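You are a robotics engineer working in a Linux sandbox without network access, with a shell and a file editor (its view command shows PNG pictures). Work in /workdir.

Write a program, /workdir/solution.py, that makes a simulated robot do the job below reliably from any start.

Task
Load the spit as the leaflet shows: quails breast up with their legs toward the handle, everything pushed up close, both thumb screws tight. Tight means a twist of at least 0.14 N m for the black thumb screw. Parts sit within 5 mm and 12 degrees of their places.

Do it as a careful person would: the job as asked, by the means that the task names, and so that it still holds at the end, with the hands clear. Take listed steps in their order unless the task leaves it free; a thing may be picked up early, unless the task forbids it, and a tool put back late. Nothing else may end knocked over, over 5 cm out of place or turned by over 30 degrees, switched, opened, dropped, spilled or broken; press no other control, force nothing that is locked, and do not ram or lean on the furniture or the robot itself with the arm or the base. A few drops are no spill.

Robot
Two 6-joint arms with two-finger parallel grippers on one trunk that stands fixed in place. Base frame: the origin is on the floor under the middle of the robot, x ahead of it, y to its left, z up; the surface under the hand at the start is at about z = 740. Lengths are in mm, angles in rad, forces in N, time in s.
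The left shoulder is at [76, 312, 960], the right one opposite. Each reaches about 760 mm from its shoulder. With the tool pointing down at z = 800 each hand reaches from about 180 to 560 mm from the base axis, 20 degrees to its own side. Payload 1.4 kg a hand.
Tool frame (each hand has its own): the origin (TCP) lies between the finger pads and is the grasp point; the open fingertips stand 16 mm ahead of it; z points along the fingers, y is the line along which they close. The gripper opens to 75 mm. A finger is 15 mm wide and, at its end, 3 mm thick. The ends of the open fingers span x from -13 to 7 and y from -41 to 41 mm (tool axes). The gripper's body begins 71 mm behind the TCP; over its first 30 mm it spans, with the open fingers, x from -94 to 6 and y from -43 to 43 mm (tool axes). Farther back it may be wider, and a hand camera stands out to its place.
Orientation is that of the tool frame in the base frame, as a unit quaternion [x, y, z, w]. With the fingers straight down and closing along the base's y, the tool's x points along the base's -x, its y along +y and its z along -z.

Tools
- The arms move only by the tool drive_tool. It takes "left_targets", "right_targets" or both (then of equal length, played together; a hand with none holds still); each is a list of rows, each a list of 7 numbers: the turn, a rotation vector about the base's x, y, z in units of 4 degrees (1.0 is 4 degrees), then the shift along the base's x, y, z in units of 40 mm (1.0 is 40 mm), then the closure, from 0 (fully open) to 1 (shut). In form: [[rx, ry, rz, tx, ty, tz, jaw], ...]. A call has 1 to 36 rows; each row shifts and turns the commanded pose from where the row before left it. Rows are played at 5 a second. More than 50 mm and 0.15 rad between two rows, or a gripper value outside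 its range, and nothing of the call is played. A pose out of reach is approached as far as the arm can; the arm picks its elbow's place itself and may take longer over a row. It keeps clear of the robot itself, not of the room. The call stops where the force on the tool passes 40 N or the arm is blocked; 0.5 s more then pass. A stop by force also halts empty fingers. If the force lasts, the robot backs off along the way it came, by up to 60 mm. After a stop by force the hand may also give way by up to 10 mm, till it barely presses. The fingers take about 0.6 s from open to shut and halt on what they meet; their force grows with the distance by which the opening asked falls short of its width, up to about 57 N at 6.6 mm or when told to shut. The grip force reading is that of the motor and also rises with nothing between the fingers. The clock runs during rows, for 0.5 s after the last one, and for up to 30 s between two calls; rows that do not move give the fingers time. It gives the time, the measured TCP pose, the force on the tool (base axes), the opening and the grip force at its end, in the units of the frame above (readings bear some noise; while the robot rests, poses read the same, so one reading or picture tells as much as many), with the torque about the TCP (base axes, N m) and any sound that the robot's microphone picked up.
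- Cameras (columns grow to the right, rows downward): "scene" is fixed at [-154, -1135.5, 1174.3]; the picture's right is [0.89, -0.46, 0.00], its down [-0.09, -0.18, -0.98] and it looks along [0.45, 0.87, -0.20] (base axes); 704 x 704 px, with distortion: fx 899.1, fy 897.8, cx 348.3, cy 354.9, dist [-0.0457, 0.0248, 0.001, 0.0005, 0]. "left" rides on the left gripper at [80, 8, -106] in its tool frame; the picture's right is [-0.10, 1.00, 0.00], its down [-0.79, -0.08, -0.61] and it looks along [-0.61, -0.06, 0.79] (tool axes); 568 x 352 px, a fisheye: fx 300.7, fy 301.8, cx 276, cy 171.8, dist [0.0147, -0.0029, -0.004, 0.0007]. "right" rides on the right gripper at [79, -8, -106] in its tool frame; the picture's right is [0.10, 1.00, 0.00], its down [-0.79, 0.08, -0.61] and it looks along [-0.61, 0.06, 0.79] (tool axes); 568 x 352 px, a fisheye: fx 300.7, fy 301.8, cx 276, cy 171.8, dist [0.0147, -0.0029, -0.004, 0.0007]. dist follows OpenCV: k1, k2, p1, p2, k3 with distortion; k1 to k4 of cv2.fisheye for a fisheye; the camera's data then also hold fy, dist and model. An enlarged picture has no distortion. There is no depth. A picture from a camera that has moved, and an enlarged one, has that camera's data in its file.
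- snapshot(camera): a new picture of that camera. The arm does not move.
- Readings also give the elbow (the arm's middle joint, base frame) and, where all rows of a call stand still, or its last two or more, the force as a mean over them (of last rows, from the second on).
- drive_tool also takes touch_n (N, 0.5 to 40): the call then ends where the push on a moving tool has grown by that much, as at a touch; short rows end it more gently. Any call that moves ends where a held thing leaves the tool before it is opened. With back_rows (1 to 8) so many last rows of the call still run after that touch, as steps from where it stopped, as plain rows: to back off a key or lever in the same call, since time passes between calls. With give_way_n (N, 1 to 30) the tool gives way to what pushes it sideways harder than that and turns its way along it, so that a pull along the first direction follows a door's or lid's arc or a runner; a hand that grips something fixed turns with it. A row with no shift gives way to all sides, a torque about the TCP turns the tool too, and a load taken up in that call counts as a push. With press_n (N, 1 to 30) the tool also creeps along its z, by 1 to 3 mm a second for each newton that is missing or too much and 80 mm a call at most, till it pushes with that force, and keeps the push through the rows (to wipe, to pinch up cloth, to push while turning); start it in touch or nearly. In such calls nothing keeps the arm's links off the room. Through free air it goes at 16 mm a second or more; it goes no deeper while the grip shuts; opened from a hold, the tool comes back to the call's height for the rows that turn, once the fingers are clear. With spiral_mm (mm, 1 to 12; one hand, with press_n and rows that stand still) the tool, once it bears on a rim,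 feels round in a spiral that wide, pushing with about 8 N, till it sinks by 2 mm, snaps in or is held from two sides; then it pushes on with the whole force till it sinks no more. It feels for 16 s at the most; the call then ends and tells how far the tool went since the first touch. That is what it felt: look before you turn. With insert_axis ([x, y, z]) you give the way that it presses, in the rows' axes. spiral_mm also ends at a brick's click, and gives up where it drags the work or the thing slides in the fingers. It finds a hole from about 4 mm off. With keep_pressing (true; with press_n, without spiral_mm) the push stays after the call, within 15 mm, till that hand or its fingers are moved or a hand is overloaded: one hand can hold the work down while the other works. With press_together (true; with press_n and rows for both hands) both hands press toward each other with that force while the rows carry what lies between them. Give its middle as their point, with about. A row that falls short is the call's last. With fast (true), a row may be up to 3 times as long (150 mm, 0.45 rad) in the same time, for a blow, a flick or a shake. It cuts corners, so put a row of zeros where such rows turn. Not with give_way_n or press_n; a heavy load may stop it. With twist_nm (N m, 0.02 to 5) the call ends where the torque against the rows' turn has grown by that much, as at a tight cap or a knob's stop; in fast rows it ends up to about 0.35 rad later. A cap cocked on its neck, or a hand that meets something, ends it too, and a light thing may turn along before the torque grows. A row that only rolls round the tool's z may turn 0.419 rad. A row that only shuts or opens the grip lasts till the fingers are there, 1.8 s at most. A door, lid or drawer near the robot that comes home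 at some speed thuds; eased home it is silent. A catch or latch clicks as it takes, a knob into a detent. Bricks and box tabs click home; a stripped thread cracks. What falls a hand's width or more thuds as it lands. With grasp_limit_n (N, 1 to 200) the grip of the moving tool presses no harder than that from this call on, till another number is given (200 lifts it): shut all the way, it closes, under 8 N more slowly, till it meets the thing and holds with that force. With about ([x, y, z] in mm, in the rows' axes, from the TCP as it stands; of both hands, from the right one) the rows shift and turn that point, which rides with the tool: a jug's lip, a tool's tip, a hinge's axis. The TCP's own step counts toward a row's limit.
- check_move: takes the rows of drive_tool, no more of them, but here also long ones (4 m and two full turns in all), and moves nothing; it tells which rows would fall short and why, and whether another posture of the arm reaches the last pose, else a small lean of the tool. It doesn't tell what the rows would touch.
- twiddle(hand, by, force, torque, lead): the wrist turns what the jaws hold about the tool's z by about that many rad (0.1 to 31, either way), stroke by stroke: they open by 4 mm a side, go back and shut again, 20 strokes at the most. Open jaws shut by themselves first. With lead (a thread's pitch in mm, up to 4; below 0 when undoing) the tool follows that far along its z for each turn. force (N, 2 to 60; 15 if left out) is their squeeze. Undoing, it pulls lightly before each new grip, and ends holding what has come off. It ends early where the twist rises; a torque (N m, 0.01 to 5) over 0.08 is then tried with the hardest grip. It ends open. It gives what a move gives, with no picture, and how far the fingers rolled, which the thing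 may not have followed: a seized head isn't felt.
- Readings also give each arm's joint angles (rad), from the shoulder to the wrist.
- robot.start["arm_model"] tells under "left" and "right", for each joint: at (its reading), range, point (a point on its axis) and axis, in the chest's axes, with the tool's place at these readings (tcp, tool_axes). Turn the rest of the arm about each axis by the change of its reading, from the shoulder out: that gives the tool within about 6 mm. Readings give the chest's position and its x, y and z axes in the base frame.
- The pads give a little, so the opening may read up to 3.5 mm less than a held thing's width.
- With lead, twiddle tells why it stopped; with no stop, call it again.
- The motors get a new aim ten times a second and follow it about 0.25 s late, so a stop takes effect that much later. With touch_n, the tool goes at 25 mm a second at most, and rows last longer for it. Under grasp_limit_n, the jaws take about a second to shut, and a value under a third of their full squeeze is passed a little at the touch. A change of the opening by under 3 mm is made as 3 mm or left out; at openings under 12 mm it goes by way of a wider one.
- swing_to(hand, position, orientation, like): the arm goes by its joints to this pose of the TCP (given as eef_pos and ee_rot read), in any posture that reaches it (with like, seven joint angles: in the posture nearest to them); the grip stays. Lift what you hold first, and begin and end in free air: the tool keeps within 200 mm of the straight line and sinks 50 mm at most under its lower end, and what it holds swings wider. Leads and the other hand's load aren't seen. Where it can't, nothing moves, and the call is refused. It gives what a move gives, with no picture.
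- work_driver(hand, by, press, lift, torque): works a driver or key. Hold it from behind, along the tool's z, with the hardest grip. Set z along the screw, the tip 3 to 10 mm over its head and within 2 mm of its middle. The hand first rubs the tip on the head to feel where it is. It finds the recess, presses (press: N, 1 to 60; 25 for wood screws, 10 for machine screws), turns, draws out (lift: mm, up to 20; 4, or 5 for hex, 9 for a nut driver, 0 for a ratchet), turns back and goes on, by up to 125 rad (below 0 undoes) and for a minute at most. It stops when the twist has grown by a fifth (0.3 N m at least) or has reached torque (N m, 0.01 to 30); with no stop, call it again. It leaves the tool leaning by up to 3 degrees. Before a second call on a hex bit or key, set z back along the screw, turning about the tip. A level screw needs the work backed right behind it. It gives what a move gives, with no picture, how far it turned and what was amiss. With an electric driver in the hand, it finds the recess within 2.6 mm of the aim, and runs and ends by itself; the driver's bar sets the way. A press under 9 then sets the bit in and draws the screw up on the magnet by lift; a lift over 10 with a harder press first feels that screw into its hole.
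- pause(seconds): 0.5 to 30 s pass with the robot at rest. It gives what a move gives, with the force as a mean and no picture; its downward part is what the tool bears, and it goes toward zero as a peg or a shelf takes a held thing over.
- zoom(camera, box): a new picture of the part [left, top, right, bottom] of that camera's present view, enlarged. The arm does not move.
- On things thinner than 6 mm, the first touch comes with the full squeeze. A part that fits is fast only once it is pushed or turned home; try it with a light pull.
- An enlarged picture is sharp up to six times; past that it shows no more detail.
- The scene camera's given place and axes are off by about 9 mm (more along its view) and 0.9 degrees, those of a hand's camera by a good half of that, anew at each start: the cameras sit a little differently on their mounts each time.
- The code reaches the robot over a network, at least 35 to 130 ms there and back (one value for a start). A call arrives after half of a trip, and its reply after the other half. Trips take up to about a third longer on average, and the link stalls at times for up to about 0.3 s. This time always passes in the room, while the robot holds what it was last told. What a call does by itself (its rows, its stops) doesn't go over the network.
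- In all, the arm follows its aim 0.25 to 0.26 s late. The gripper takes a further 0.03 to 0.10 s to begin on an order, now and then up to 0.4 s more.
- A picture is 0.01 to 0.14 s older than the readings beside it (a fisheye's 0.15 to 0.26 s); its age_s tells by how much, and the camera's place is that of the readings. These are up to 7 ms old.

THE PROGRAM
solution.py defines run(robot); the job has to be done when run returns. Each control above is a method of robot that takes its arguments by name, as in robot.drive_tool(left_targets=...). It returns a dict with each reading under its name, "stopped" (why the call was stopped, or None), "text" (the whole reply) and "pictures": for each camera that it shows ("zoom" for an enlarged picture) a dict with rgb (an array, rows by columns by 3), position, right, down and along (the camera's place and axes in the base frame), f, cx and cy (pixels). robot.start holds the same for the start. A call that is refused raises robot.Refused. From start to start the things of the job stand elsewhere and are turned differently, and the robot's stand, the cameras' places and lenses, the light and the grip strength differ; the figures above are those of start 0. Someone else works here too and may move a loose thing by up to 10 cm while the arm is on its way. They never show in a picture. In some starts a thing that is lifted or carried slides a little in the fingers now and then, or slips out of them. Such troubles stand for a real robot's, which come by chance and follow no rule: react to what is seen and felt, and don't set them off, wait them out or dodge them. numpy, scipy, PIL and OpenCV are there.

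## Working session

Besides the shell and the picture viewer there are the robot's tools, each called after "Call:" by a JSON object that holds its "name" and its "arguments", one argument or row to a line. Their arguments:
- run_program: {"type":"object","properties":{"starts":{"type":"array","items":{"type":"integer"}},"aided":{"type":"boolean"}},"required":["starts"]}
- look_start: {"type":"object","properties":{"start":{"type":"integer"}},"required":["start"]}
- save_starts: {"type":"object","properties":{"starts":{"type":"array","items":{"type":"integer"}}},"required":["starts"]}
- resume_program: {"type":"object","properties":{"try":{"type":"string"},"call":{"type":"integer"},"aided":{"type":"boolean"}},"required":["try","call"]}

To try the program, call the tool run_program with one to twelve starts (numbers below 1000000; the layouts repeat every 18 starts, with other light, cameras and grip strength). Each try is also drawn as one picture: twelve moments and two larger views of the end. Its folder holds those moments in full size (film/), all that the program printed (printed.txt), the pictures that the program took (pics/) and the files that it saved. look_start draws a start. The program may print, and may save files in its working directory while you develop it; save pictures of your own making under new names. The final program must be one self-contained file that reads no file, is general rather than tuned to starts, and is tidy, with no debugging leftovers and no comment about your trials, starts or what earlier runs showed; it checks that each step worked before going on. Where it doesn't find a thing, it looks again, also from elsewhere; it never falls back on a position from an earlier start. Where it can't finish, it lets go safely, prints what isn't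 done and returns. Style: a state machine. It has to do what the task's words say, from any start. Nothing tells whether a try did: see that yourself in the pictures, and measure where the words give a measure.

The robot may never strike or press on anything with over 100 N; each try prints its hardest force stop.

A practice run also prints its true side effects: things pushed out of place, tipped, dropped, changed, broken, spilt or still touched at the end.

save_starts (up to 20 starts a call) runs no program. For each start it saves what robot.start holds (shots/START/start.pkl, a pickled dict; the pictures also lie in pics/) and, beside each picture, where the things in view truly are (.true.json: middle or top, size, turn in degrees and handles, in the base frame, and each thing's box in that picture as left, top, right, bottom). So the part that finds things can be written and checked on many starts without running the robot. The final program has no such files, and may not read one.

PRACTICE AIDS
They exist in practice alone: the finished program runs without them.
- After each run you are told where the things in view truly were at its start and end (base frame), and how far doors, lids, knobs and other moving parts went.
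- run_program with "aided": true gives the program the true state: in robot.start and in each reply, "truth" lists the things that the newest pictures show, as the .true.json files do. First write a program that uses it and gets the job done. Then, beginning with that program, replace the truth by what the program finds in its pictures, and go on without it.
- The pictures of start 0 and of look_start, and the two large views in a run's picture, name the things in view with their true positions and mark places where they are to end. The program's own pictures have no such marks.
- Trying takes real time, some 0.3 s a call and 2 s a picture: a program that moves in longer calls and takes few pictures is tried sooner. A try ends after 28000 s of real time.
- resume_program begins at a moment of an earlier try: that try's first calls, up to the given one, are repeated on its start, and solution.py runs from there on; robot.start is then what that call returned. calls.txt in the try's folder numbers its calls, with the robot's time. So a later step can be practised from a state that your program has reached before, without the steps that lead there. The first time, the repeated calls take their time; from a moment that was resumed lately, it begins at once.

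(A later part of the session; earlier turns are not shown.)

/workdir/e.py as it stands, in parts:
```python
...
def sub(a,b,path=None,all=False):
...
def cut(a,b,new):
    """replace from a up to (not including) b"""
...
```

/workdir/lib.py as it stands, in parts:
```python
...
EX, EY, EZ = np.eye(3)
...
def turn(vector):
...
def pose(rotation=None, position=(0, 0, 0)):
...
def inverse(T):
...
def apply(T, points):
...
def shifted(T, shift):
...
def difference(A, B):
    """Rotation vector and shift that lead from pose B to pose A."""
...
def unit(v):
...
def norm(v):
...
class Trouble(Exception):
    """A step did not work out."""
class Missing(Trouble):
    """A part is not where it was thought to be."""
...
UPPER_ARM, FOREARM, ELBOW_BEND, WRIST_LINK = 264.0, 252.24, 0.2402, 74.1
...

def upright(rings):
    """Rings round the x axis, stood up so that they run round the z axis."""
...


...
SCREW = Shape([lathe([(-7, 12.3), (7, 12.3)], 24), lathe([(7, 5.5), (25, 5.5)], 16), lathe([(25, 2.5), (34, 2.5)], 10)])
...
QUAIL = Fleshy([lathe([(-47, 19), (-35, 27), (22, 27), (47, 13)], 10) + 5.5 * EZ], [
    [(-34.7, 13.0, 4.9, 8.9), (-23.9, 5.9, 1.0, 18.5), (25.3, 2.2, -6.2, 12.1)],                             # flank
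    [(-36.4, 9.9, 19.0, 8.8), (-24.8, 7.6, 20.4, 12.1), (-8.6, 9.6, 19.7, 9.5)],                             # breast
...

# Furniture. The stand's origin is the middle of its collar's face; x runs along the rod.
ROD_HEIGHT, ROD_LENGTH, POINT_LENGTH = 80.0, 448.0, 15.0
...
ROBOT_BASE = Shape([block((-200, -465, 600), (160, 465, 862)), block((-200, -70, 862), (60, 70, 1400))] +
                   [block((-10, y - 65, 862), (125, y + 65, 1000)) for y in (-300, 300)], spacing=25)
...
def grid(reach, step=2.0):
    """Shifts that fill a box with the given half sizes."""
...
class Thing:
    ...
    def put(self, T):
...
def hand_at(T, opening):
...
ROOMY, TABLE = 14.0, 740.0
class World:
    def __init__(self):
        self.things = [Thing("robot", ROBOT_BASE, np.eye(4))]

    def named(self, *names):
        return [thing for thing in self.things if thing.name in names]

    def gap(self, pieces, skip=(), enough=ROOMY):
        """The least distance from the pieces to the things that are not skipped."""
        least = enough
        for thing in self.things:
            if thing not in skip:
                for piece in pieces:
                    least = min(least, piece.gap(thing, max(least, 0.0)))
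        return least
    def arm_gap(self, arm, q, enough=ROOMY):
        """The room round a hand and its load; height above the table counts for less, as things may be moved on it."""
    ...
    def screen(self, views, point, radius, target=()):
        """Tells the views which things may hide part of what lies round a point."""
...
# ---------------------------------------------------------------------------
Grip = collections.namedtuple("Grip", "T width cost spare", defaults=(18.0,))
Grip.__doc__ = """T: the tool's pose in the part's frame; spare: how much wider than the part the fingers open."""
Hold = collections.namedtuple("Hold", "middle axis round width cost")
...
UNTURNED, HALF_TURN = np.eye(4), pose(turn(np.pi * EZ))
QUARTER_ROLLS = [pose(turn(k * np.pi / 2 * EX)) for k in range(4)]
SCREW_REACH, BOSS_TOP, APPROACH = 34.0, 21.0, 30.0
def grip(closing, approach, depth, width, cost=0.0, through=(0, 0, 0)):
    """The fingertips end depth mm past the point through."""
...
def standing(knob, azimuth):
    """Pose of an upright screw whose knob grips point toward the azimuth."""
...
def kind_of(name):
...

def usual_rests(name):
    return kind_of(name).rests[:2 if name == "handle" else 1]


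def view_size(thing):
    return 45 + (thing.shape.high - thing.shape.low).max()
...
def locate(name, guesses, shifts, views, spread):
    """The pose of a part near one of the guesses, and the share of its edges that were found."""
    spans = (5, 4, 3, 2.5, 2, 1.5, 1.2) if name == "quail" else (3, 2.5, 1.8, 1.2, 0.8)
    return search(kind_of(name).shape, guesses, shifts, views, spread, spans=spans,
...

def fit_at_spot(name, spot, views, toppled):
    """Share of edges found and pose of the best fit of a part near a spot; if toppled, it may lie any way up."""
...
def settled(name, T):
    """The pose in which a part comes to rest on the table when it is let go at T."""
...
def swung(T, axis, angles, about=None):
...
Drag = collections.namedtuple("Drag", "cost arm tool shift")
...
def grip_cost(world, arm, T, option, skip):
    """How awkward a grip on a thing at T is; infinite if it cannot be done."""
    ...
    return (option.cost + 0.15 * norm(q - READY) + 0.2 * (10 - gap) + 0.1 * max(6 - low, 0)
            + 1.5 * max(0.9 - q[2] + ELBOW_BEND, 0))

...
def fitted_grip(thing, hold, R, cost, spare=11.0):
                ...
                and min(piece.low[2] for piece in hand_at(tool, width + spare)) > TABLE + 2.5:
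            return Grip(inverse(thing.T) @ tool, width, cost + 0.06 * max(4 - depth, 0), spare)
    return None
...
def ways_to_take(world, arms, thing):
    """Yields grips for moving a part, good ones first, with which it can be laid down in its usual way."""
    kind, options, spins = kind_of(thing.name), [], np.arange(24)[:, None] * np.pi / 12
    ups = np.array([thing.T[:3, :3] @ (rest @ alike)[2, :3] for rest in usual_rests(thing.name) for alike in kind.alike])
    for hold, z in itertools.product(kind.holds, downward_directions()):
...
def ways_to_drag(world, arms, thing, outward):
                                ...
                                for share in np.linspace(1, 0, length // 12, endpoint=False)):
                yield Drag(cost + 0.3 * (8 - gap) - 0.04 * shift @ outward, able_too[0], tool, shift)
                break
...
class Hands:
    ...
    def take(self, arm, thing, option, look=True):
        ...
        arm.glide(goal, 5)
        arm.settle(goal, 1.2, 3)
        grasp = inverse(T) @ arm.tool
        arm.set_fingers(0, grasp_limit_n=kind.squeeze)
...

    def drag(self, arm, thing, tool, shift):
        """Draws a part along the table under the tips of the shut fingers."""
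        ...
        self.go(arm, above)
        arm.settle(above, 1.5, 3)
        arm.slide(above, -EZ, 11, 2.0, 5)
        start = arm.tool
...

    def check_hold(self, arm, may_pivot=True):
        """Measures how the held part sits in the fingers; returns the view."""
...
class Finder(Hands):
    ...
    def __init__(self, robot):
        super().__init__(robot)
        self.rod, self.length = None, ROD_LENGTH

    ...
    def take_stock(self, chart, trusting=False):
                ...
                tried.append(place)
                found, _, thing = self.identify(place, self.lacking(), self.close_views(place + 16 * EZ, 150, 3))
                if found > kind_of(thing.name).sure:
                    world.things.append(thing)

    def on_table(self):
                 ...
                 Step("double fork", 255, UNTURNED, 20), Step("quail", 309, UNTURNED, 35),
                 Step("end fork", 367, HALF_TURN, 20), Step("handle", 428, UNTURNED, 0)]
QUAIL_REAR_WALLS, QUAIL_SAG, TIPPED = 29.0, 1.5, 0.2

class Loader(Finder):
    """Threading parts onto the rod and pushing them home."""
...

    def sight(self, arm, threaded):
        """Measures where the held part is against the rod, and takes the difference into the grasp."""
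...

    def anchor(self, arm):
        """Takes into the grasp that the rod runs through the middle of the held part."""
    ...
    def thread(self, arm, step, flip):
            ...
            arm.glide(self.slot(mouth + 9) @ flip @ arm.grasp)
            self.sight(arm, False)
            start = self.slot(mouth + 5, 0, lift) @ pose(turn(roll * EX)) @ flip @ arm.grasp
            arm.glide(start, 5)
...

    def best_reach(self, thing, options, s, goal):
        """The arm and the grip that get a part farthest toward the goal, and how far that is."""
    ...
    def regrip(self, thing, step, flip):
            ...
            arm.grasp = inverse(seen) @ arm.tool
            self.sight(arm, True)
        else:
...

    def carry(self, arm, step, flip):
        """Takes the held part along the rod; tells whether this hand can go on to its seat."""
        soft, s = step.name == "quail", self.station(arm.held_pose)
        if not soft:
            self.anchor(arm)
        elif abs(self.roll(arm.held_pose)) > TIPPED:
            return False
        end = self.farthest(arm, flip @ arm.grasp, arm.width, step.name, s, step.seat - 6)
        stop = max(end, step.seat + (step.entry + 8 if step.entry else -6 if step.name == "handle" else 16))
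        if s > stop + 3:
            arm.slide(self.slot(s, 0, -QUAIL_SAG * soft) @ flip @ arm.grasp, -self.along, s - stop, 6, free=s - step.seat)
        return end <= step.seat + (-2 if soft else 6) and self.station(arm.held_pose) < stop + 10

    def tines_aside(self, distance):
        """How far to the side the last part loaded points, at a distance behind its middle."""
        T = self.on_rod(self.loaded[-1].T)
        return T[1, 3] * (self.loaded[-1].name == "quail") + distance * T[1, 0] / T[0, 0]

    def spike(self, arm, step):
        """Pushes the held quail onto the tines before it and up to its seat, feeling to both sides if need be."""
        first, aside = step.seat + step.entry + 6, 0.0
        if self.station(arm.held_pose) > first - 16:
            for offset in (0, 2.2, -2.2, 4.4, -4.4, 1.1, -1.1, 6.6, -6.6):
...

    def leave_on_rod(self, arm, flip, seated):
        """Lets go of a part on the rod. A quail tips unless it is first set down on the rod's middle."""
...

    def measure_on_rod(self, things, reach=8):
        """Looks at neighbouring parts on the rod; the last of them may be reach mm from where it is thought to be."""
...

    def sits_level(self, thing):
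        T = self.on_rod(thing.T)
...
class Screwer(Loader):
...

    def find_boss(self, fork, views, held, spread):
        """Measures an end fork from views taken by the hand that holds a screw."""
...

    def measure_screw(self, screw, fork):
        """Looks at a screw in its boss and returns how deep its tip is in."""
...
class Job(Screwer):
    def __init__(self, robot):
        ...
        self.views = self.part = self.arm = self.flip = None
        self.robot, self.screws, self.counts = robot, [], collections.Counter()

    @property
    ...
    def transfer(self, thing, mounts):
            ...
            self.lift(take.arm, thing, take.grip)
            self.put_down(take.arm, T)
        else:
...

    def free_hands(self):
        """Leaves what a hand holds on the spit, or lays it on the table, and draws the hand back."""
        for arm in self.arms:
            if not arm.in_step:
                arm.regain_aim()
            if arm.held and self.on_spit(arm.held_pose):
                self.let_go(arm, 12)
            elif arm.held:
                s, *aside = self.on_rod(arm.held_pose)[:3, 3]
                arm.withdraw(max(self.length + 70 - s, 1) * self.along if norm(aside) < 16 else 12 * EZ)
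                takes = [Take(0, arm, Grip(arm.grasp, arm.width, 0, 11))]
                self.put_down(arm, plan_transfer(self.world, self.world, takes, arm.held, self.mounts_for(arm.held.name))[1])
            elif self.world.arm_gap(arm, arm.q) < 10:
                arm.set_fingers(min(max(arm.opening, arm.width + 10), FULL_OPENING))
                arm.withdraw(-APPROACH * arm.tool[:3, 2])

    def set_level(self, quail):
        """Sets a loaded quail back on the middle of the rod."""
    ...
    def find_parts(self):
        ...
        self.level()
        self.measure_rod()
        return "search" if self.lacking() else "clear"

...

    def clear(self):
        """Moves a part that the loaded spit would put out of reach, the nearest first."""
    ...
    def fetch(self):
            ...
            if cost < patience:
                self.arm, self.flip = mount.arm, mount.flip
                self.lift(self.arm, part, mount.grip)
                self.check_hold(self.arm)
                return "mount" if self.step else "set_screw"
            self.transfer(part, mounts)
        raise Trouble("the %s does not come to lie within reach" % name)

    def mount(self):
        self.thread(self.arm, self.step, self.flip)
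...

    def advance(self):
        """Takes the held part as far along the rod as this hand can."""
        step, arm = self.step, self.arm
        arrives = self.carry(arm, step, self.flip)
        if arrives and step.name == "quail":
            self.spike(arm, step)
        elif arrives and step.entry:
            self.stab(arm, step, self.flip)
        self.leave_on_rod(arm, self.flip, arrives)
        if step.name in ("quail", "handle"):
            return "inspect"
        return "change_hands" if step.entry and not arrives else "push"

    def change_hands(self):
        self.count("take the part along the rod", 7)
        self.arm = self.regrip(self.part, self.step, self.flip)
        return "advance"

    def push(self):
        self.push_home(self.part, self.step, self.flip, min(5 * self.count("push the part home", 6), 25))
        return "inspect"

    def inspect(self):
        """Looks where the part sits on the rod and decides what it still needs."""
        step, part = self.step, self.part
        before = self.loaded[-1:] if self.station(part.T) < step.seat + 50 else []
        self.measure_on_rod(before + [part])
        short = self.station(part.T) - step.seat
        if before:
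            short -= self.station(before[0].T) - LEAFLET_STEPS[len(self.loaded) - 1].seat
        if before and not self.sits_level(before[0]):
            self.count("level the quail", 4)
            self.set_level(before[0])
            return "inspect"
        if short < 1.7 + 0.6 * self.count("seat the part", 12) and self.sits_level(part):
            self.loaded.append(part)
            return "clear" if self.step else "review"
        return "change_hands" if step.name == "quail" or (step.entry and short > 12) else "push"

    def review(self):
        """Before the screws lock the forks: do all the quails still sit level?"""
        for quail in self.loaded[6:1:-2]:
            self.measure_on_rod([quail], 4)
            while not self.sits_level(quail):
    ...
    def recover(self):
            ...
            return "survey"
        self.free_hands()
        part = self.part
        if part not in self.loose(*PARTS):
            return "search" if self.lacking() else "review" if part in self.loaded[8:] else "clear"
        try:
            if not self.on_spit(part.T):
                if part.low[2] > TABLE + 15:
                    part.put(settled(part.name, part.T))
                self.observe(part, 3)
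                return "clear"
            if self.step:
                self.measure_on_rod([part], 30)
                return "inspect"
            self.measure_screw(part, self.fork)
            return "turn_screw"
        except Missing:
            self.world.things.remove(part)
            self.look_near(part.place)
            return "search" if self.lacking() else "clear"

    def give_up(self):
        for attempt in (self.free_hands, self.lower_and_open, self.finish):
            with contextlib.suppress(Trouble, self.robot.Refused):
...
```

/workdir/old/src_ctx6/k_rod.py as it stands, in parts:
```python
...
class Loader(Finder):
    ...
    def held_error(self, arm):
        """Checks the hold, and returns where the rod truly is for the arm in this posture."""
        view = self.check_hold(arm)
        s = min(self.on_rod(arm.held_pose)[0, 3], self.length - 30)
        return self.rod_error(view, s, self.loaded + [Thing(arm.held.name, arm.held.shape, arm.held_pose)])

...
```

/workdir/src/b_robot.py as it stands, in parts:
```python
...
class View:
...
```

```bash
cd /workdir && cp -r src old/src_ctx11 && cat > ed2.py <<'EOF'
from e import *
# ---- quail model
cut('    [(-34.7, 13.0, 4.9, 8.9)','# Furniture.','''    [(-35.6, 14.5, 4.4, 7.2), (-23, 7.6, 0.8, 17.4), (0.1, 4.5, -2, 15.8), (27, 1.1, -6.8, 12.2)],           # flank
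    [(-36, 9.9, 18.5, 9.2), (-24.4, 7.5, 19.9, 12.3), (-16.1, 8.7, 20.1, 11), (-8.6, 9.5, 19.3, 9.6)],       # breast
    [(-33.1, 11.6, 12.4, 9.1), (-14, 10.1, 11, 11.1)],                                                       # side
    [(10, 2.9, 12, 10.9), (20.2, 2.7, 10, 7.7)],                                                             # belly
    [(5.9, 15.6, 15.1, 11.7), (16.9, 16.1, 14.3, 8.5), (26.9, 13.3, 16, 7.1), (38.8, 9.2, 11.6, 4.1),
     (43.3, 7.5, 9.8, 4.4)],                                                                                 # leg
    [(5.8, 11.4, -7.4, 14.2), (16.2, 10.3, -4.2, 14.3)],                                                     # thigh
    [(26.9, 10.5, 0.6, 5.6), (37.5, 6.6, 2.6, 4.6)],                                                         # hip
    [(-21.9, 23.5, -3.4, 3.2), (-13.6, 24.9, -5.3, 3.9), (-25.1, 24.2, -9.7, 2.7), (-39.6, 21.7, -15.4, 3)],  # wing
    [(-33.3, 11.5, -5.7, 5.1), (-38.8, 7.1, -5.8, 2.7)],                                                     # shoulder
    [(-42.9, 5.4, -11.5, 3.8), (-42.9, 0.9, -12.9, 4.5)],                                                    # neck
    [(30.1, 0, -7.7, 9), (40.3, 0, -10.1, 4.5)]])                                                            # tail

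''')
cut('    spans = (5, 4, 3, 2.5, 2, 1.5, 1.2) if name','def fit_at_spot','''    best_of, spans = (5, (5, 5, 4, 4, 3, 3, 2.5, 2.5, 2, 2, 1.5, 1.2)) if name == "quail" else (3, (3, 2.5, 1.8, 1.2, 0.8))
    return search(kind_of(name).shape, guesses, shifts, views, spread, best_of, spans=spans,
                  view_slack=0.9 if len(views) > 1 else 0.05)


''')
# ---- grips, rests
sub('''Grip = collections.namedtuple("Grip", "T width cost spare", defaults=(18.0,))
Grip.__doc__ = """T: the tool's pose in the part's frame; spare: how much wider than the part the fingers open."""''',
'''Grip = collections.namedtuple("Grip", "T width cost spare give", defaults=(18.0, 0.0))
Grip.__doc__ = """T: the tool's pose in the part's frame; spare: how much wider than the part the fingers open;
give: how much narrower the part gets as the fingers turn it square to them."""''')
sub('cost + 0.06 * max(4 - depth, 0), spare)','cost + 0.06 * max(4 - depth, 0), spare, max(width - hold.width, 0))')
cut('def usual_rests(name)','def view_size','''def next_rests(thing):
    """How a part is to be laid: in its usual way or, if it lies upside down, first on its side."""
    rests = kind_of(thing.name).rests
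    if thing.name in ("quail", "end fork") and thing.T[2, 2] < -0.5:
        return rests[1:3]
    return rests[:2 if thing.name == "handle" else 1]


''')
sub('usual_rests(thing.name)','next_rests(thing)',all=True)
sub('with which it can be laid down in its usual way.','with which it can be laid down as it should be.')
# ---- failed poses
sub('''        self.things = [Thing("robot", ROBOT_BASE, np.eye(4))]

''','''        self.things = [Thing("robot", ROBOT_BASE, np.eye(4))]
        self.bad_poses = []

    def failure(self, tool, text):
        """Notes a pose of the tool that has led to a trouble, and returns that trouble."""
        self.bad_poses.append(tool)
        return Trouble(text)

    def failures_near(self, tool):
        return sum(norm(tool[:3, 3] - T[:3, 3]) < 14 and (tool * T)[:3, :3].sum() > 2.9 for T in self.bad_poses)

''')
sub('''            + 1.5 * max(0.9 - q[2] + ELBOW_BEND, 0))''','''            + 1.5 * max(0.9 - q[2] + ELBOW_BEND, 0) + 2 * world.failures_near(tool))''')
sub('yield Drag(cost + 0.3 * (8 - gap) - 0.04 * shift @ outward, able_too[0], tool, shift)',
    'yield Drag(cost + 0.3 * (8 - gap) - 0.04 * shift @ outward + 2 * world.failures_near(tool),\n                           able_too[0], tool, shift)')
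cut('        arm.settle(goal, 1.2, 3)\n        grasp','    def drag(self','''        if arm.settle(goal, 1.2, 3) > 4:
            raise self.world.failure(goal, "the fingers do not get round the %s" % thing.name)
        grasp, slack = inverse(T) @ arm.tool, 10.5 if thing.name == "quail" else 2.5
        arm.set_fingers(0, grasp_limit_n=kind.squeeze)
        if not -slack - option.give < arm.width - option.width < slack:
            raise self.world.failure(goal, "the fingers did not get hold of the %s" % thing.name)
        arm.held, arm.grasp, arm.held_width, arm.taken_at = thing, grasp, arm.width, None

    def lift(self, arm, thing, option):
        """Takes a part and raises it, or draws it out where there is no room above."""
        self.take(arm, thing, option)
        back = -APPROACH * arm.tool[:3, 2]
        arm.taken_at = arm.tool, max((24 * EZ, 14 * EZ + back / 2, back), key=lambda shift: min(
            self.world.gap(hand_at(shifted(arm.tool, share * shift), arm.width), (thing,), 4.0) for share in (0.5, 1)))
        arm.withdraw(arm.taken_at[1])

''')
sub('''        arm.settle(above, 1.5, 3)
''','''        if arm.settle(above, 1.5, 3) > 5:
            raise self.world.failure(tool, "the fingers do not get over the %s" % thing.name)
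''')
cut('    def check_hold(self',None,'''    def view_of_hold(self, arm, centre=(0, 0, 0)):
        """An enlarged view of the held part, round a point in its frame."""
        thing, place = arm.held, apply(arm.held_pose, centre)
        return self.world.screen([arm.zoom(place, view_size(thing) + 25)], place, 50, [thing, *self.world.named("rod")])[0]

    def check_hold(self, arm, centre=(0, 0, 0)):
        """Measures how the held part sits in the fingers; returns the view."""
        view, name = self.view_of_hold(arm, centre), arm.held.name
        tool, soft, sure = arm.tool, name == "quail", kind_of(name).sure
        tips = apply(tool, (0, 0, 8))
        guesses = swung(arm.held_pose, tool[:3, 2], (0, -0.1, 0.1, -0.2, 0.2) if soft else (0,), tips)
        spread = (0.05, 0.06, 0.08, 3, 3, 3) if soft else (0.05, 0.05, 0.05, 1.5, 1.5, 1.5)
        T, found = locate(name, guesses, grid([4, 6, 0] if soft else [2, 0, 2], 1.0) @ tool[:3, :3].T, [view], spread)
        if found < sure + (0.2 if soft else 0.1):
            guesses = [T for guess in guesses for T in swung(guess, tool[:3, 1], np.arange(-4, 5) * 0.1, tips)]
            wider = locate(name, guesses, grid([9, 3, 6], 1.5) @ tool[:3, :3].T, [view], spread)
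            T, found = wider if wider[1] > found + 0.06 else (T, found)
        if found < 0.6 * sure:
            raise Trouble("the %s does not sit in the fingers as it should" % name)
        arm.grasp = inverse(T) @ tool
        return view

    def let_go(self, arm, spare):
        """Opens the fingers, at first only so far that the part settles between them, and draws the hand back."""
        thing, width = arm.held, arm.width
        arm.relax()
        thing.put(arm.held_pose)
        arm.held = None
        if spare > 10:
            arm.set_fingers(width + 4.5)
        arm.set_fingers(min(width + spare, FULL_OPENING))
        arm.withdraw(-35 * arm.tool[:3, 2])

    def put_down(self, arm, tool, way_out=22 * EZ, doubt=0.0):
        """Brings the hand to about a pose, against way_out, until its load touches the table; then lets go."""
        thing, out = arm.held, unit(way_out)
        tool = shifted(tool, max(TABLE - 3 - apply(tool @ inverse(arm.grasp), thing.shape.corners)[:, 2].min(), 0) * EZ)
        self.go(arm, shifted(tool, way_out))
        start = shifted(tool, (7 + doubt) * out)
        arm.glide(start)
        arm.settle(start, 2.0, 1)
        arm.slide(start, -out, 9 + doubt, 1.0, 5)
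        self.let_go(arm, 10)
        thing.put(settled(thing.name, thing.T))
''')
sub('''                found, _, thing = self.identify(place, self.lacking(), self.close_views(place + 16 * EZ, 150, 3))
                if found > kind_of(thing.name).sure:
                    world.things.append(thing)
''','''                with contextlib.suppress(Trouble):
                    found, _, thing = self.identify(place, self.lacking(), self.close_views(place + 16 * EZ, 150, 3))
                    if found > kind_of(thing.name).sure:
                        world.things.append(thing)
''')
sub('self.rod, self.length = None, ROD_LENGTH','self.rod = self.length = None')
# ---- rod
sub('Step("handle", 428,','Step("handle", 430,')
cut('    def sight(self, arm, threaded)','    def anchor(','''    def fit_on_rod(self, name, T, views, reach):
        """The pose of a part on the rod, up to reach mm along it from T, and the share of its edges that were found."""
        soft, seen = name == "quail", self.on_rod(T)
        flip = max((a @ b for a in (UNTURNED, HALF_TURN) for b in QUARTER_ROLLS), key=lambda T: np.trace(T.T @ seen))
        rolls = self.roll(T) + np.array([0, -0.2, 0.2] + [-0.4, 0.4] * (len(views) > 1)) if soft else [0.0]
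        guesses = [self.slot(seen[0, 3], -15 * roll, -QUAIL_SAG * soft) @ pose(turn(yaw * EZ) @ turn(roll * EX)) @
                   (UNTURNED if soft else flip) for roll in rolls for yaw in (0, -0.07, 0.07)]
        shifts = grid([reach, 9, 3], 1.4) if soft else grid([reach, 0, 0], 1.0)
        return locate(name, guesses, shifts @ self.rod.T[:3, :3].T, views,
                      (0.15, 0.025, 0.1, 5, 5, 4.5) if soft else (0.1, 0.02, 0.07, 4, 0.5, 0.5))

    def against_rod(self, arm, T, view):
        """The held part's pose T, corrected by how far the view shows the rod from its known place."""
        return shifted(T, -self.rod_error(view, self.station(T), self.loaded + [Thing("", arm.held.shape, T)]))

    def sight(self, arm):
        """Measures where the held quail is on the rod, and takes that into the grasp if it is seen well."""
        view = self.view_of_hold(arm)
        T, found = self.fit_on_rod("quail", arm.held_pose, [view], 22)
        if found > 0.42:
            T, inward = self.against_rod(arm, T, view), np.cross(self.along, self.across_sight(view.eye))
            arm.grasp = inverse(shifted(T, inward * (-0.8 * QUAIL_SAG - self.on_rod(T)[2, 3]) / inward[2])) @ arm.tool

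    def seat(self, step):
        """Where the next part comes to a stop, going by the part before it or, for the handle, by the rod's point."""
        if step.name == "handle":
            return step.seat + self.length - ROD_LENGTH
        return step.seat + (self.station(self.loaded[-1].T) - LEAFLET_STEPS[len(self.loaded) - 1].seat if self.loaded else 0)

''')
sub('''            self.sight(arm, False)
''','''            view = self.check_hold(arm)
            arm.grasp = inverse(self.against_rod(arm, arm.held_pose, view)) @ arm.tool
''')
sub('self.sight(arm, True)','self.sight(arm)',all=True)
sub('''class Loader(Finder):''','''def poor_view(arm, tool):
    """How badly a hand at a pose in a quail's frame sees how the quail lies across the rod."""
    look = -unit((tool @ arm.mount)[:3, 3])[0]
    return 4 * max(look - 0.63, 0) + 2 * max(-look - 0.25, 0)


class Loader(Finder):''')
cut('    def best_reach(','    def upright(','''    def best_reach(self, thing, options, s, goal, back=0.0):
        """The arm and the grip that get a part farthest toward the goal, and how far that is.

        The grip must also do for drawing the part back by so many mm."""
        skip, ranked = [self.rod, thing] + self.loaded, []
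        for arm, option in itertools.product(self.arms, options):
            cost = grip_cost(self.world, arm, self.slot(s), option, skip)
            if np.isfinite(cost) and (not back or self.can_pass(arm, self.slot(s + back) @ option.T, option.width, thing.name)):
                end = self.farthest(arm, option.T, option.width, thing.name, s, goal)
                if self.world.gap(hand_at(self.slot(end) @ option.T, option.width + 8), skip, 3.0) > 2:
                    cost += 0.04 * (end - goal) + (end > goal) + poor_view(arm, option.T) * (thing.name == "quail")
                    ranked.append((cost + 3 * (end > max(s - 8, goal)), len(ranked), arm, option, end))
        if not ranked or min(ranked)[4] > max(s - 8, goal):
            raise Trouble("no hand reaches the %s on the rod" % thing.name)
        return min(ranked)[2:]

    def regrip(self, thing, step, flip, back=0.0):
        """Takes hold of a part that is on the rod; returns the arm."""
        seen, s, soft = thing.T, self.station(thing.T), step.name == "quail"
        arm, option, _ = self.best_reach(thing, kind_of(step.name).mounts, s, min(s, step.seat - 6), back)
        option = option._replace(T=inverse(flip) @ option.T, spare=18 if soft or s > step.seat + 22 else 9)
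        thing.put(self.slot(s, *self.on_rod(seen)[1:3, 3] * soft) @ flip)
        self.take(arm, thing, option, look=False)
        if soft:
            arm.grasp = inverse(seen) @ arm.tool
            self.sight(arm)
        else:
            arm.grasp = option.T
        return arm

''')
cut('    def carry(self','    def tines_aside','''    def carry(self, arm, step, flip):
        """Takes the held part along the rod; tells whether this hand can go on to its seat."""
        soft, s = step.name == "quail", self.station(arm.held_pose)
        if not soft:
            self.anchor(arm)
        elif abs(self.roll(arm.held_pose)) > TIPPED:
            return False
        end = self.farthest(arm, flip @ arm.grasp, arm.width, step.name, s, step.seat - 6)
        stop = max(end, self.seat(step) + (step.entry + 8 if step.entry else -6 if step.name == "handle" else 16))
        if s > stop + 3:
            arm.slide(self.slot(s, 0, -QUAIL_SAG * soft) @ flip @ arm.grasp, -self.along, s - stop, 6, free=s - step.seat)
        if soft and s > stop + 30 and poor_view(arm, arm.grasp) > 0.4:
            return False
        return end <= step.seat + (-2 if soft else 6) and self.station(arm.held_pose) < stop + 10

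    def draw_back(self, arm, step, flip):
        """Draws the held part clear of the part before it."""
        if step.name != "quail":
            self.anchor(arm)
        arm.slide(arm.tool, self.along, self.seat(step) + step.entry + 12 - self.station(arm.held_pose), 5, 12)

''')
cut('    def spike(self','    def leave_on_rod','''    def spike(self, arm, step, offsets):
        """Pushes the held quail onto the tines and up to its seat, feeling for them at some offsets to the side."""
        first = self.seat(step) + step.entry + 6
        if self.station(arm.held_pose) > first - 16:
            for offset in offsets:
                aim = self.slot(first, self.tines_aside(44) + offset, -QUAIL_SAG)
                arm.glide(aim @ arm.grasp, 6)
                self.sight(arm)
                arm.settle(aim @ arm.grasp, 0.9, 4, [self.along, EZ])
                if arm.slide(aim @ arm.grasp, -self.along, 22, 3, 11) > 18:
                    arm.grasp = pose(None, 0.5 * offset * EY) @ arm.grasp
                    break
            else:
                return False
        s = self.station(arm.held_pose)
        arm.slide(self.slot(s, 0, -QUAIL_SAG) @ arm.grasp, -self.along, s - step.seat + 8, 4, 12)
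        return True

    def stab(self, arm, step, flip, offsets):
        """Pushes the held fork's tines into the quail before it, as far as the finger between them allows."""
        first = self.seat(step) + step.entry + 6
        for offset in offsets:
            pointing = pose(turn(-np.clip((self.tines_aside(QUAIL_REAR_WALLS) + offset) / 42, -0.12, 0.12) * EZ - 0.015 * EY))
            aim = self.slot(first) @ pointing @ flip
            self.anchor(arm)
            arm.glide(aim @ arm.grasp, 6)
            self.anchor(arm)
            arm.settle(aim @ arm.grasp, 0.9, 4, self.rod.T[:3, :3].T)
            self.anchor(arm)
            if arm.slide(aim @ arm.grasp, -self.along, step.entry - 1, 3, 10) > step.entry - 6:
                return True
        return False

''')
cut('    def measure_on_rod(','    def sits_level','''    def measure_on_rod(self, things, reach=22):
        """Looks at neighbouring parts on the rod; the last of them may be reach mm from where it is thought to be."""
        ends = [self.station(things[0].T) - kind_of(things[0].name).half,
                self.station(things[-1].T) + kind_of(things[-1].name).half]
        middle, size = self.slot(np.mean(ends))[:3, 3], ends[1] - ends[0] + 45 + 2 * reach
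        covers = list(dict.fromkeys(self.loaded + things))
        views = self.close_views(middle, size, 2, covers + [self.rod], wishes=[unit(self.rod.T[:3, 1] - 1.1 * EZ), -EZ])
        for view in views:
            view.T = shifted(view.T, -self.rod_error(view, np.mean(ends), covers))
        for thing in things[::-1]:
            self.world.screen(views, thing.place, view_size(thing) / 2, [thing] + [self.rod] * (thing.name == "quail"))
            T, found = self.fit_on_rod(thing.name, thing.T, views, reach if thing is things[-1] else 14)
            if found > kind_of(thing.name).sure + 0.05 * (thing.name == "quail"):
                thing.put(T)
            elif thing is things[-1]:
                raise Missing("the %s is not seen on the rod" % thing.name)

    def seek_on_rod(self, thing, step, flip):
        """Looks for a part along the free length of the rod, first where it is thought to be."""
        thought, s = thing.T, self.station(thing.T)
        others = [other for other in np.arange(step.seat + 25, self.length + 25, 65) if abs(other - s) > 12]
        for station in [s] + sorted(others, key=lambda other: abs(other - s)):
            thing.put(self.slot(station) @ flip)
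            with contextlib.suppress(Missing):
                return self.measure_on_rod([thing], 36)
        thing.put(thought)
        raise Missing("the %s is not on the rod" % thing.name)

''')
# ---- screws
cut('    def find_boss(','    def measure_screw','''    def find_boss(self, fork, arm, views, screws, spread):
        """The top of an end fork's boss, from views taken by the hand that held its screw at the poses in screws."""
        for view, T in zip(self.world.screen(views, fork.place, 40, [fork, arm.held]), screws):
            view.screens.append(Thing("screw", SCREW, T))
        T, found = locate(fork.name, [fork.T], grid([4, 2, 2], 1.0) @ fork.T[:3, :3].T, views, spread)
        if found < 0.3:
            raise Trouble("the end fork's boss is not seen")
        return apply(T, BOSS_TOP * EZ)

    def hover(self, arm, fork, flip):
        """Looks at the boss from three sides; returns the tool's pose that has the held screw's tip on its top."""
        cost, azimuth = self.best_azimuth(self.world, arm, fork, Grip(flip @ arm.grasp, arm.width, 0))
        if not np.isfinite(cost):
            raise Trouble("the screw is not held well for the boss")
        top, views, screws = apply(fork.T, BOSS_TOP * EZ), [], []
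        for swing in (0.4, -0.4, 0.0):
            self.go(arm, standing(top + (SCREW_REACH + 16) * EZ, azimuth + swing) @ flip @ arm.grasp)
            views.append(arm.zoom(top, 80))
            screws.append(arm.held_pose)
        top = self.find_boss(fork, arm, views, screws, (0.05, 0.01, 0.05, 3, 2, 2))
        self.check_hold(arm, SCREW_REACH * EX)
        return standing(top + SCREW_REACH * EZ, azimuth) @ flip @ arm.grasp

    def insert(self, arm, fork, flip):
        """Stands the held screw in the fork's boss.

        The tip first touches the boss's rim. There it is as high as the hole, so one view tells the way to the hole."""
        start = shifted(self.hover(arm, fork, flip), 3.5 * self.along + 6 * EZ)
        tip, rim = apply(inverse(arm.grasp), SCREW_REACH * EX), []
        for nudge in (0, 0, 0.7, -0.7, 0, 1.4, -1.4, 0, 0.7, -0.7, 2.1, -2.1, 0, 0, 0):
            arm.glide(start, 5)
            arm.settle(start, 0.6, 5, [EZ])
            if arm.slide(start, -EZ, 5 + LEAD_IN if rim else 13, 1.5, 3) > 11.5:
                raise Trouble("the screw does not touch the boss")
            view = self.check_hold(arm, SCREW_REACH * EX)
            touch, seen = apply(arm.tool, tip), apply(arm.held_pose, SCREW_REACH * EX)
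            top = self.find_boss(fork, arm, [view], [arm.held_pose], (0.04, 0.01, 0.03, 2, 1.5, 2))
            miss, away = view.on_level(view.project(top), seen[2]) - seen, unit((seen - view.eye) * [1, 1, 0])
            if rim and touch[2] < np.percentile(rim, 65) - 1.9 and miss @ away > 1.0:
                return
            rim.append(touch[2])
            arm.glide(shifted(arm.tool, 3.5 * EZ), 4)
            start = shifted(start, touch + miss + nudge * away + 2.5 * EZ - apply(start, tip))
        raise Trouble("the screw does not go into the boss")

''')
# ---- job
sub('self.put_down(take.arm, T)','self.put_down(take.arm, T @ take.arm.grasp)')
sub('''        self.robot, self.screws, self.counts = robot, [], collections.Counter()
''','''        self.robot, self.screws, self.counts, self.lean = robot, [], collections.Counter(), 0.0
''')
cut('    def free_hands(','    def set_level','''    def free_hands(self):
        """Leaves what a hand holds on the rod, or puts it back on the table, and draws the hand back."""
        for arm in self.arms:
            if not arm.in_step:
                arm.regain_aim()
            if arm.held and (not arm.taken_at or (self.step and self.on_spit(arm.held_pose))):
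                self.let_go(arm, 12)
            elif arm.held:
                s, *aside = self.on_rod(arm.held_pose)[:3, 3]
                arm.withdraw(max(self.length + 70 - s, 1) * self.along if norm(aside) < 16 else 12 * EZ)
                self.world.bad_poses.append(arm.taken_at[0])
                self.put_down(arm, *arm.taken_at, doubt=10)
            elif self.world.arm_gap(arm, arm.q) < 10:
                arm.set_fingers(min(max(arm.opening, arm.width + 10), FULL_OPENING))
                arm.withdraw(-APPROACH * arm.tool[:3, 2])

''')
cut('''        self.measure_rod()
        return "search"''','    def clear(self','''        return "gauge"

    def gauge(self):
        self.measure_rod()
        return "search" if self.lacking() else "clear"

    def search(self):
        """Looks for the lacking parts all over the table and, for the part at work, along the rod."""
        self.look_again()
        if self.step and self.flip is not None and self.part.name == self.step.name and self.part.name in self.lacking():
            self.part = Thing(self.part.name, self.part.shape, self.slot(self.length - 25))
            self.seek_on_rod(self.part, self.step, self.flip)
            self.world.things.append(self.part)
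            return "inspect"
        if self.lacking():
            raise Missing("not found: " + ", ".join(self.lacking()))
        return "clear"

''')
sub('''                self.check_hold(self.arm)
                return "mount" if self.step else "set_screw"
''','''                self.check_hold(self.arm)
                moved = difference(inverse(self.arm.grasp), inverse(mount.grip.T))
                if self.step and (norm(moved[:3]) > 0.3 or norm(moved[3:]) > (14 if name == "quail" else 7)):
                    raise Trouble("the %s sits askew in the fingers" % name)
                return "mount" if self.step else "set_screw"
''')
sub('self.arm, self.flip = mount.arm, mount.flip','self.arm, self.flip, self.lean = mount.arm, mount.flip, 0.0')
cut('    def advance(self','    def review(','''    def advance(self):
        """Takes the held part as far along the rod as this hand can."""
        step, arm = self.step, self.arm
        arrives = seated = self.carry(arm, step, self.flip)
        if arrives and step.entry:
            apart = 1.8 if self.count("get the tines into the quail", 8) % 2 else 3.4
            offsets = self.lean + apart * np.array([0, 1, -1])
            seated = self.spike(arm, step, offsets) if step.name == "quail" else self.stab(arm, step, self.flip, offsets)
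            if not seated:
                self.draw_back(arm, step, self.flip)
        self.leave_on_rod(arm, self.flip, seated)
        if step.name in ("quail", "handle") or arrives != seated:
            return "inspect"
        return "change_hands" if step.entry and not arrives else "push"

    def change_hands(self):
        self.count("take the part along the rod", 12)
        self.arm = self.regrip(self.part, self.step, self.flip)
        return "advance"

    def back_off(self):
        """Draws back a part whose tines, or the tines before it, have gone wrong."""
        step, (s, aside) = self.step, self.on_rod(self.part.T)[:2, 3]
        self.count("draw the part back", 4)
        self.lean = -1.5 * np.sign(aside) * (step.name == "quail")
        self.arm = self.regrip(self.part, step, self.flip, self.seat(step) + step.entry + 12 - s)
        self.draw_back(self.arm, step, self.flip)
        self.leave_on_rod(self.arm, self.flip, False)
        return "inspect"

    def push(self):
        self.push_home(self.part, self.step, self.flip, min(2 + 3 * self.count("push the part home", 10), 14))
        return "inspect"

    def inspect(self):
        """Looks where the part sits on the rod and decides what it still needs."""
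        step, part, soft = self.step, self.part, self.step.name == "quail"
        before = self.loaded[-1:] if self.station(part.T) < step.seat + 60 and step.name != "handle" else []
        self.measure_on_rod(before + [part])
        if before and not self.sits_level(before[0]):
            self.count("level the quail", 4)
            self.set_level(before[0])
            return "inspect"
        s, level = self.station(part.T), self.sits_level(part)
        gap = s - self.seat(step)
        tries = self.count("seat the part", 12) if gap < max(step.entry - 4, 8) else 0
        if level and gap < 2.2 + 0.35 * tries and (s < step.seat + 4.5 or soft or tries > 2):
            self.loaded.append(part)
            return "clear" if self.step else "review"
        if step.entry and tries and gap > (4 if soft else 10) and (not level or tries % 3 == 0):
            return "back_off"
        return "change_hands" if soft or (step.entry and gap > 12) else "push"

''')
sub('self.measure_on_rod([quail], 4)','self.measure_on_rod([quail], 8)',all=True)
cut('''        self.free_hands()
        part = self.part''','    def give_up','''        self.free_hands()
        part = self.part
        if self.length is None:
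            return "gauge"
        if part not in self.loose(*PARTS):
            return "search" if self.lacking() else "review" if part in self.loaded[8:] else "clear"
        with contextlib.suppress(Missing):
            if not self.on_spit(part.T):
                if part.low[2] > TABLE + 15:
                    part.put(settled(part.name, part.T))
                self.observe(part, 3)
                return "clear"
            if self.step:
                self.seek_on_rod(part, self.step, self.flip)
                return "inspect"
            self.measure_screw(part, self.fork)
            return "turn_screw"
        self.world.things.remove(part)
        self.look_near(part.place)
        return "search" if self.lacking() else "clear"

''')
EOF
python3 ed2.py && cat lint.py mock.py layouts.py
```

```text
import ast,builtins,sys,symtable,glob
src=''.join(open(f).read() for f in sorted(glob.glob('/workdir/src/[a-z]_*.py')))
tree=ast.parse(src); top=symtable.symtable(src,'x','exec'); G={s.get_name() for s in top.get_symbols() if s.is_assigned() or s.is_imported() or s.is_namespace()}|set(dir(builtins))
used=set()
def walk(t):
    for s in t.get_symbols():
        if s.is_referenced(): used.add(s.get_name())
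        if s.is_global() and s.is_referenced() and s.get_name() not in G: print('undefined',s.get_name(),t.get_name())
    for c in t.get_children(): walk(c)
walk(top); print('unused globals',sorted(G-set(dir(builtins))-used))
defs={n.name for n in ast.walk(tree) if isinstance(n,ast.FunctionDef)}|{n.attr for n in ast.walk(tree) if isinstance(n,ast.Attribute) and isinstance(n.ctx,ast.Store)}
uses={n.attr for n in ast.walk(tree) if isinstance(n,ast.Attribute) and isinstance(n.ctx,ast.Load)}
own={n.attr for n in ast.walk(tree) if isinstance(n,ast.Attribute) and isinstance(n.value,ast.Name) and n.value.id in('self','arm','thing','view','world','part')}
print('unknown attrs',sorted(own-defs)); print('unused attrs',sorted(defs-uses-used))
sig={}
for c in ast.walk(tree):
    for n in getattr(c,'body',[]) if isinstance(getattr(c,'body',0),list) else []:
        if isinstance(n,ast.FunctionDef): sig.setdefault((n.name,isinstance(c,ast.ClassDef)),[]).append(n.args)
for n in ast.walk(tree):
    if isinstance(n,ast.Call) and not any(isinstance(a,ast.Starred) for a in n.args):
        m=isinstance(n.func,ast.Attribute); name=n.func.attr if m else getattr(n.func,'id',0)
        if (name,m) in sig and not (m and getattr(n.func.value,'id',getattr(n.func.value,'attr',0)) in('np','cv2','robot')):
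            def ok(a):
                ps=[p.arg for p in a.args][m:]; need=ps[:len(ps)-len(a.defaults)]; kw=[k.arg for k in n.keywords]
                return (len(n.args)<=len(ps) or a.vararg) and all(p in kw for p in need[len(n.args):]) and (a.kwarg or all(k in ps or k is None for k in kw))
            if not any(map(ok,sig[name,m])): print('bad call',name,n.lineno)
print('long lines',[i+1 for i,l in enumerate(src.split('\n')) if len(l)>130])
from layouts import *
import lib,traceback
G=lib.__dict__
G['FRICTION_LAG']*=0; G['BACKLASH']*=0; G['GIVE']*=0
start=pickle.load(open('shots/0/start.pkl','rb'))
class R:
    Refused=type('Refused',(Exception,),{})
    def __init__(s): s.start=start; s.calls=0; s.rows=0; s.pics=0
JOB=[None]; VERB=os.environ.get('V')
def out(*a):
    if VERB: print(*a,flush=True)
def callers(): return [f.name for f in traceback.extract_stack()]
def drive(rows_of,**o):
    for arm,rows in rows_of.items():
        arm.robot.calls+=(len(rows)+35)//36; arm.robot.rows+=len(rows)
        was=arm.motors; arm.motors=arm.aim-arm.strain; arm.stopped=None
        arm.width=max(arm.opening,arm.held.hw if arm.held else 0)
        if arm.opening==0 and not arm.held:
            f=sys._getframe()
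            while f:
                if f.f_code.co_name in('take','tighten') and 'use' not in callers():
                    arm.width=f.f_locals['option'].width-1
                    if 'thing' in f.f_locals: f.f_locals['thing'].hw=arm.width
                f=f.f_back
        if 'twist_nm' in o:
            arm.turns=getattr(arm,'turns',0)+sum(abs(r[2]) for r in rows)*deg(4)
            if arm.turns>37: arm.stopped='twist'; arm.motors=was
G['drive']=drive
def aims(s,path,load=None): return list(path)
Arm.aims_along=aims; Arm.learn_lag=lambda s,b:0; Arm.rest=lambda s:0
def zoom(s,p=None,size=0):
    s.robot.pics+=1; v=View(s.wide_picture,s.tool@s.mount); return v
Arm.zoom=Arm.snapshot=zoom
G['locate']=lambda name,guesses,*a:(guesses[0],.9)
Loader.rod_error=lambda *a:np.zeros(3)
slide=Arm.slide
def slide2(arm,start,d,dist,limit,*a,**k):
    who=sys._getframe(1); j=JOB[0]
    if who.f_code.co_name in('push_home','spike','carry','stab'):
        s=who.f_locals['s'] if who.f_code.co_name=='push_home' else j.station(start@inverse(arm.grasp)); dist=min(dist,s-j.step.seat)
    if who.f_code.co_name=='put_down': dist=7
    if who.f_code.co_name=='drag': dist=6
    if who.f_code.co_name=='insert': dist=2+LEAD_IN
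    return slide(arm,start,d,dist,limit,*a,**k)
Arm.slide=slide2
ms=Screwer.measure_screw
def ms2(j,s,f):
    r=ms(j,s,f)
    for a in j.arms: a.turns=0
    return r
Screwer.measure_screw=ms2
route=World.route; STAT=[]
def route2(w,arm,goal):
    t0=time.time(); p=route(w,arm,goal); dt=time.time()-t0
    ends=min(w.arm_gap(arm,arm.q),w.arm_gap(arm,goal)); g=min(w.arm_gap(arm,q) for q in p[::2]+[goal]); STAT.append((dt,len(p)))
    if g<min(ends,6)-2.5 or dt>4 or len(p)>80: print('   route gap %.1f ends %.1f rows %d %.1fs'%(g,ends,len(p),dt),callers()[-6:-2])
    return p
World.route=route2
tr=Job.transfer
def tr2(j,t,m):
    a=t.place[:2].copy(); t0=time.time(); tr(j,t,m); print('   transfer',t.name,a,'->',t.place[:2],sys._getframe(1).f_code.co_name,'%.0fs'%(time.time()-t0),flush=True)
Job.transfer=tr2
dr=Hands.drag
def dr2(j,*a): print('   DRAG'); dr(j,*a)
Hands.drag=dr2
lf=Hands.lift
def lf2(j,arm,t,o):
    c=grip_cost(j.world,arm,t.T,o,(t,))
    if c>2.8: print('   lift cost %.1f'%c,t.name,arm.name,sys._getframe(1).f_code.co_name)
    lf(j,arm,t,o)
Hands.lift=lf2
bs=Screwer.best_swing
def bs2(j,*a):
    r=bs(j,*a); print('   swing',r[0].name,'tilt %.2f'%(2*r[1].cost),'%.2f'%(r[2]-r[3])); return r
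Screwer.best_swing=bs2
def mock(s):
    j0=layout(s); rb=R(); job=JOB[0]=Job(rb); job.world,job.rod,job.length=j0.world,j0.rod,448.
    for a in job.arms: a.motors=a.aim=SURVEY_JOINTS[-1].copy(); a.command=forward(a.aim,a.side)
    state='clear'; T0=time.time(); seq=[]; STAT.clear()
    print('== layout',s,job.rod.place,flush=True)
    while state and state not in('recover','give_up'):
        out(state,job.step.name if job.step else 'screw'); seq.append(state)
        try: state=job.enter(state)
        except Exception: traceback.print_exc(limit=-4); break
    print('   end',state,len(job.loaded),len(job.screws),'changes',seq.count('change_hands'),'calls',rb.calls,'rows',rb.rows,'pics',rb.pics,'cpu %.0f'%(time.time()-T0),'routes %d %.0fs'%(len(STAT),sum(x[0] for x in STAT)),flush=True)
    return job
if __name__=='__main__':
    for s in map(int,sys.argv[1:]): mock(s)
from dev import *
import json,glob
class A:
    def __init__(s,name,side): s.name=name; s.side=side; s.base=np.eye(4); s.offsets=np.zeros(6); s.held=None; s.width=75
    reach=Arm.reach; tool_at=Arm.tool_at
def truth_of(s):
    seen={}
    return pickle.load(open(f'/workdir/surveys/seen.pkl','rb'))[s]
def job0(s): return pickle.load(open('/workdir/surveys/furniture.pkl','rb'))[s]['collar']
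def layout(s,off=(0,0,0)):
    job=Loader.__new__(Loader); job.arms=[A('left',1),A('right',-1)]; W=job.world=World(); job.loaded=[]; job.length=451.
    T=truth_of(s); tr=lambda n:[t for t in T if n in t['name']]
    def add(name,shape,t,yaw=0,loc=(0,0,0)):
        th=Thing(name,shape,flat(np.array(t['centre'])+off,deg(t['yaw']+yaw))@pose(None,loc)); W.things.append(th); return th
    add('bearing',BEARING,tr('bearing')[0])
    for t in tr('end fork'): add('end fork',END_FORK,t,0,(-17.5,0,-5))
    for t in tr('double'): add('double fork',DOUBLE_FORK,t)
    for t in tr('raw quail'): add('quail',QUAIL,t,0,(0,0,-5.5))
    for t in tr('handle'): add('handle',HANDLE,t)
    for t in tr('black'):
        J=load_state(f'/workdir/surveys/job{s}.pkl'); P=np.array(t['centre'])-job0(s)+J.rod.place; m=min(J.world.named('screw'),key=lambda k:norm(k.place-P))
        R=m.T[:3,:3] if norm(m.place-P)<50 else turn(np.pi/2*EY); W.things.append(Thing('screw',SCREW,pose(R,t['centre'])@pose(None,(-13.5,0,0))))
    qs=tr('raw quail'); add('tray',TRAY,tr('tray')[0] if tr('tray') else dict(centre=np.mean([q['centre'] for q in qs],0)-[0,0,24],yaw=np.mean([q['yaw'] for q in qs])-1)); h=add('holder',HOLDER,tr('holder')[0])
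    F=pickle.load(open('/workdir/surveys/furniture.pkl','rb'))[s]; c=F['collar']+[0,0,1]; W.things.append(Thing('leaflet',LEAFLET,F['leaflet'])); W.border=F['border']
    S=flat(np.array(c)+off,deg(-90)); job.rod=Thing('rod',ROD,S); W.things+=[Thing('stand',STAND,S),job.rod]
    return job
```

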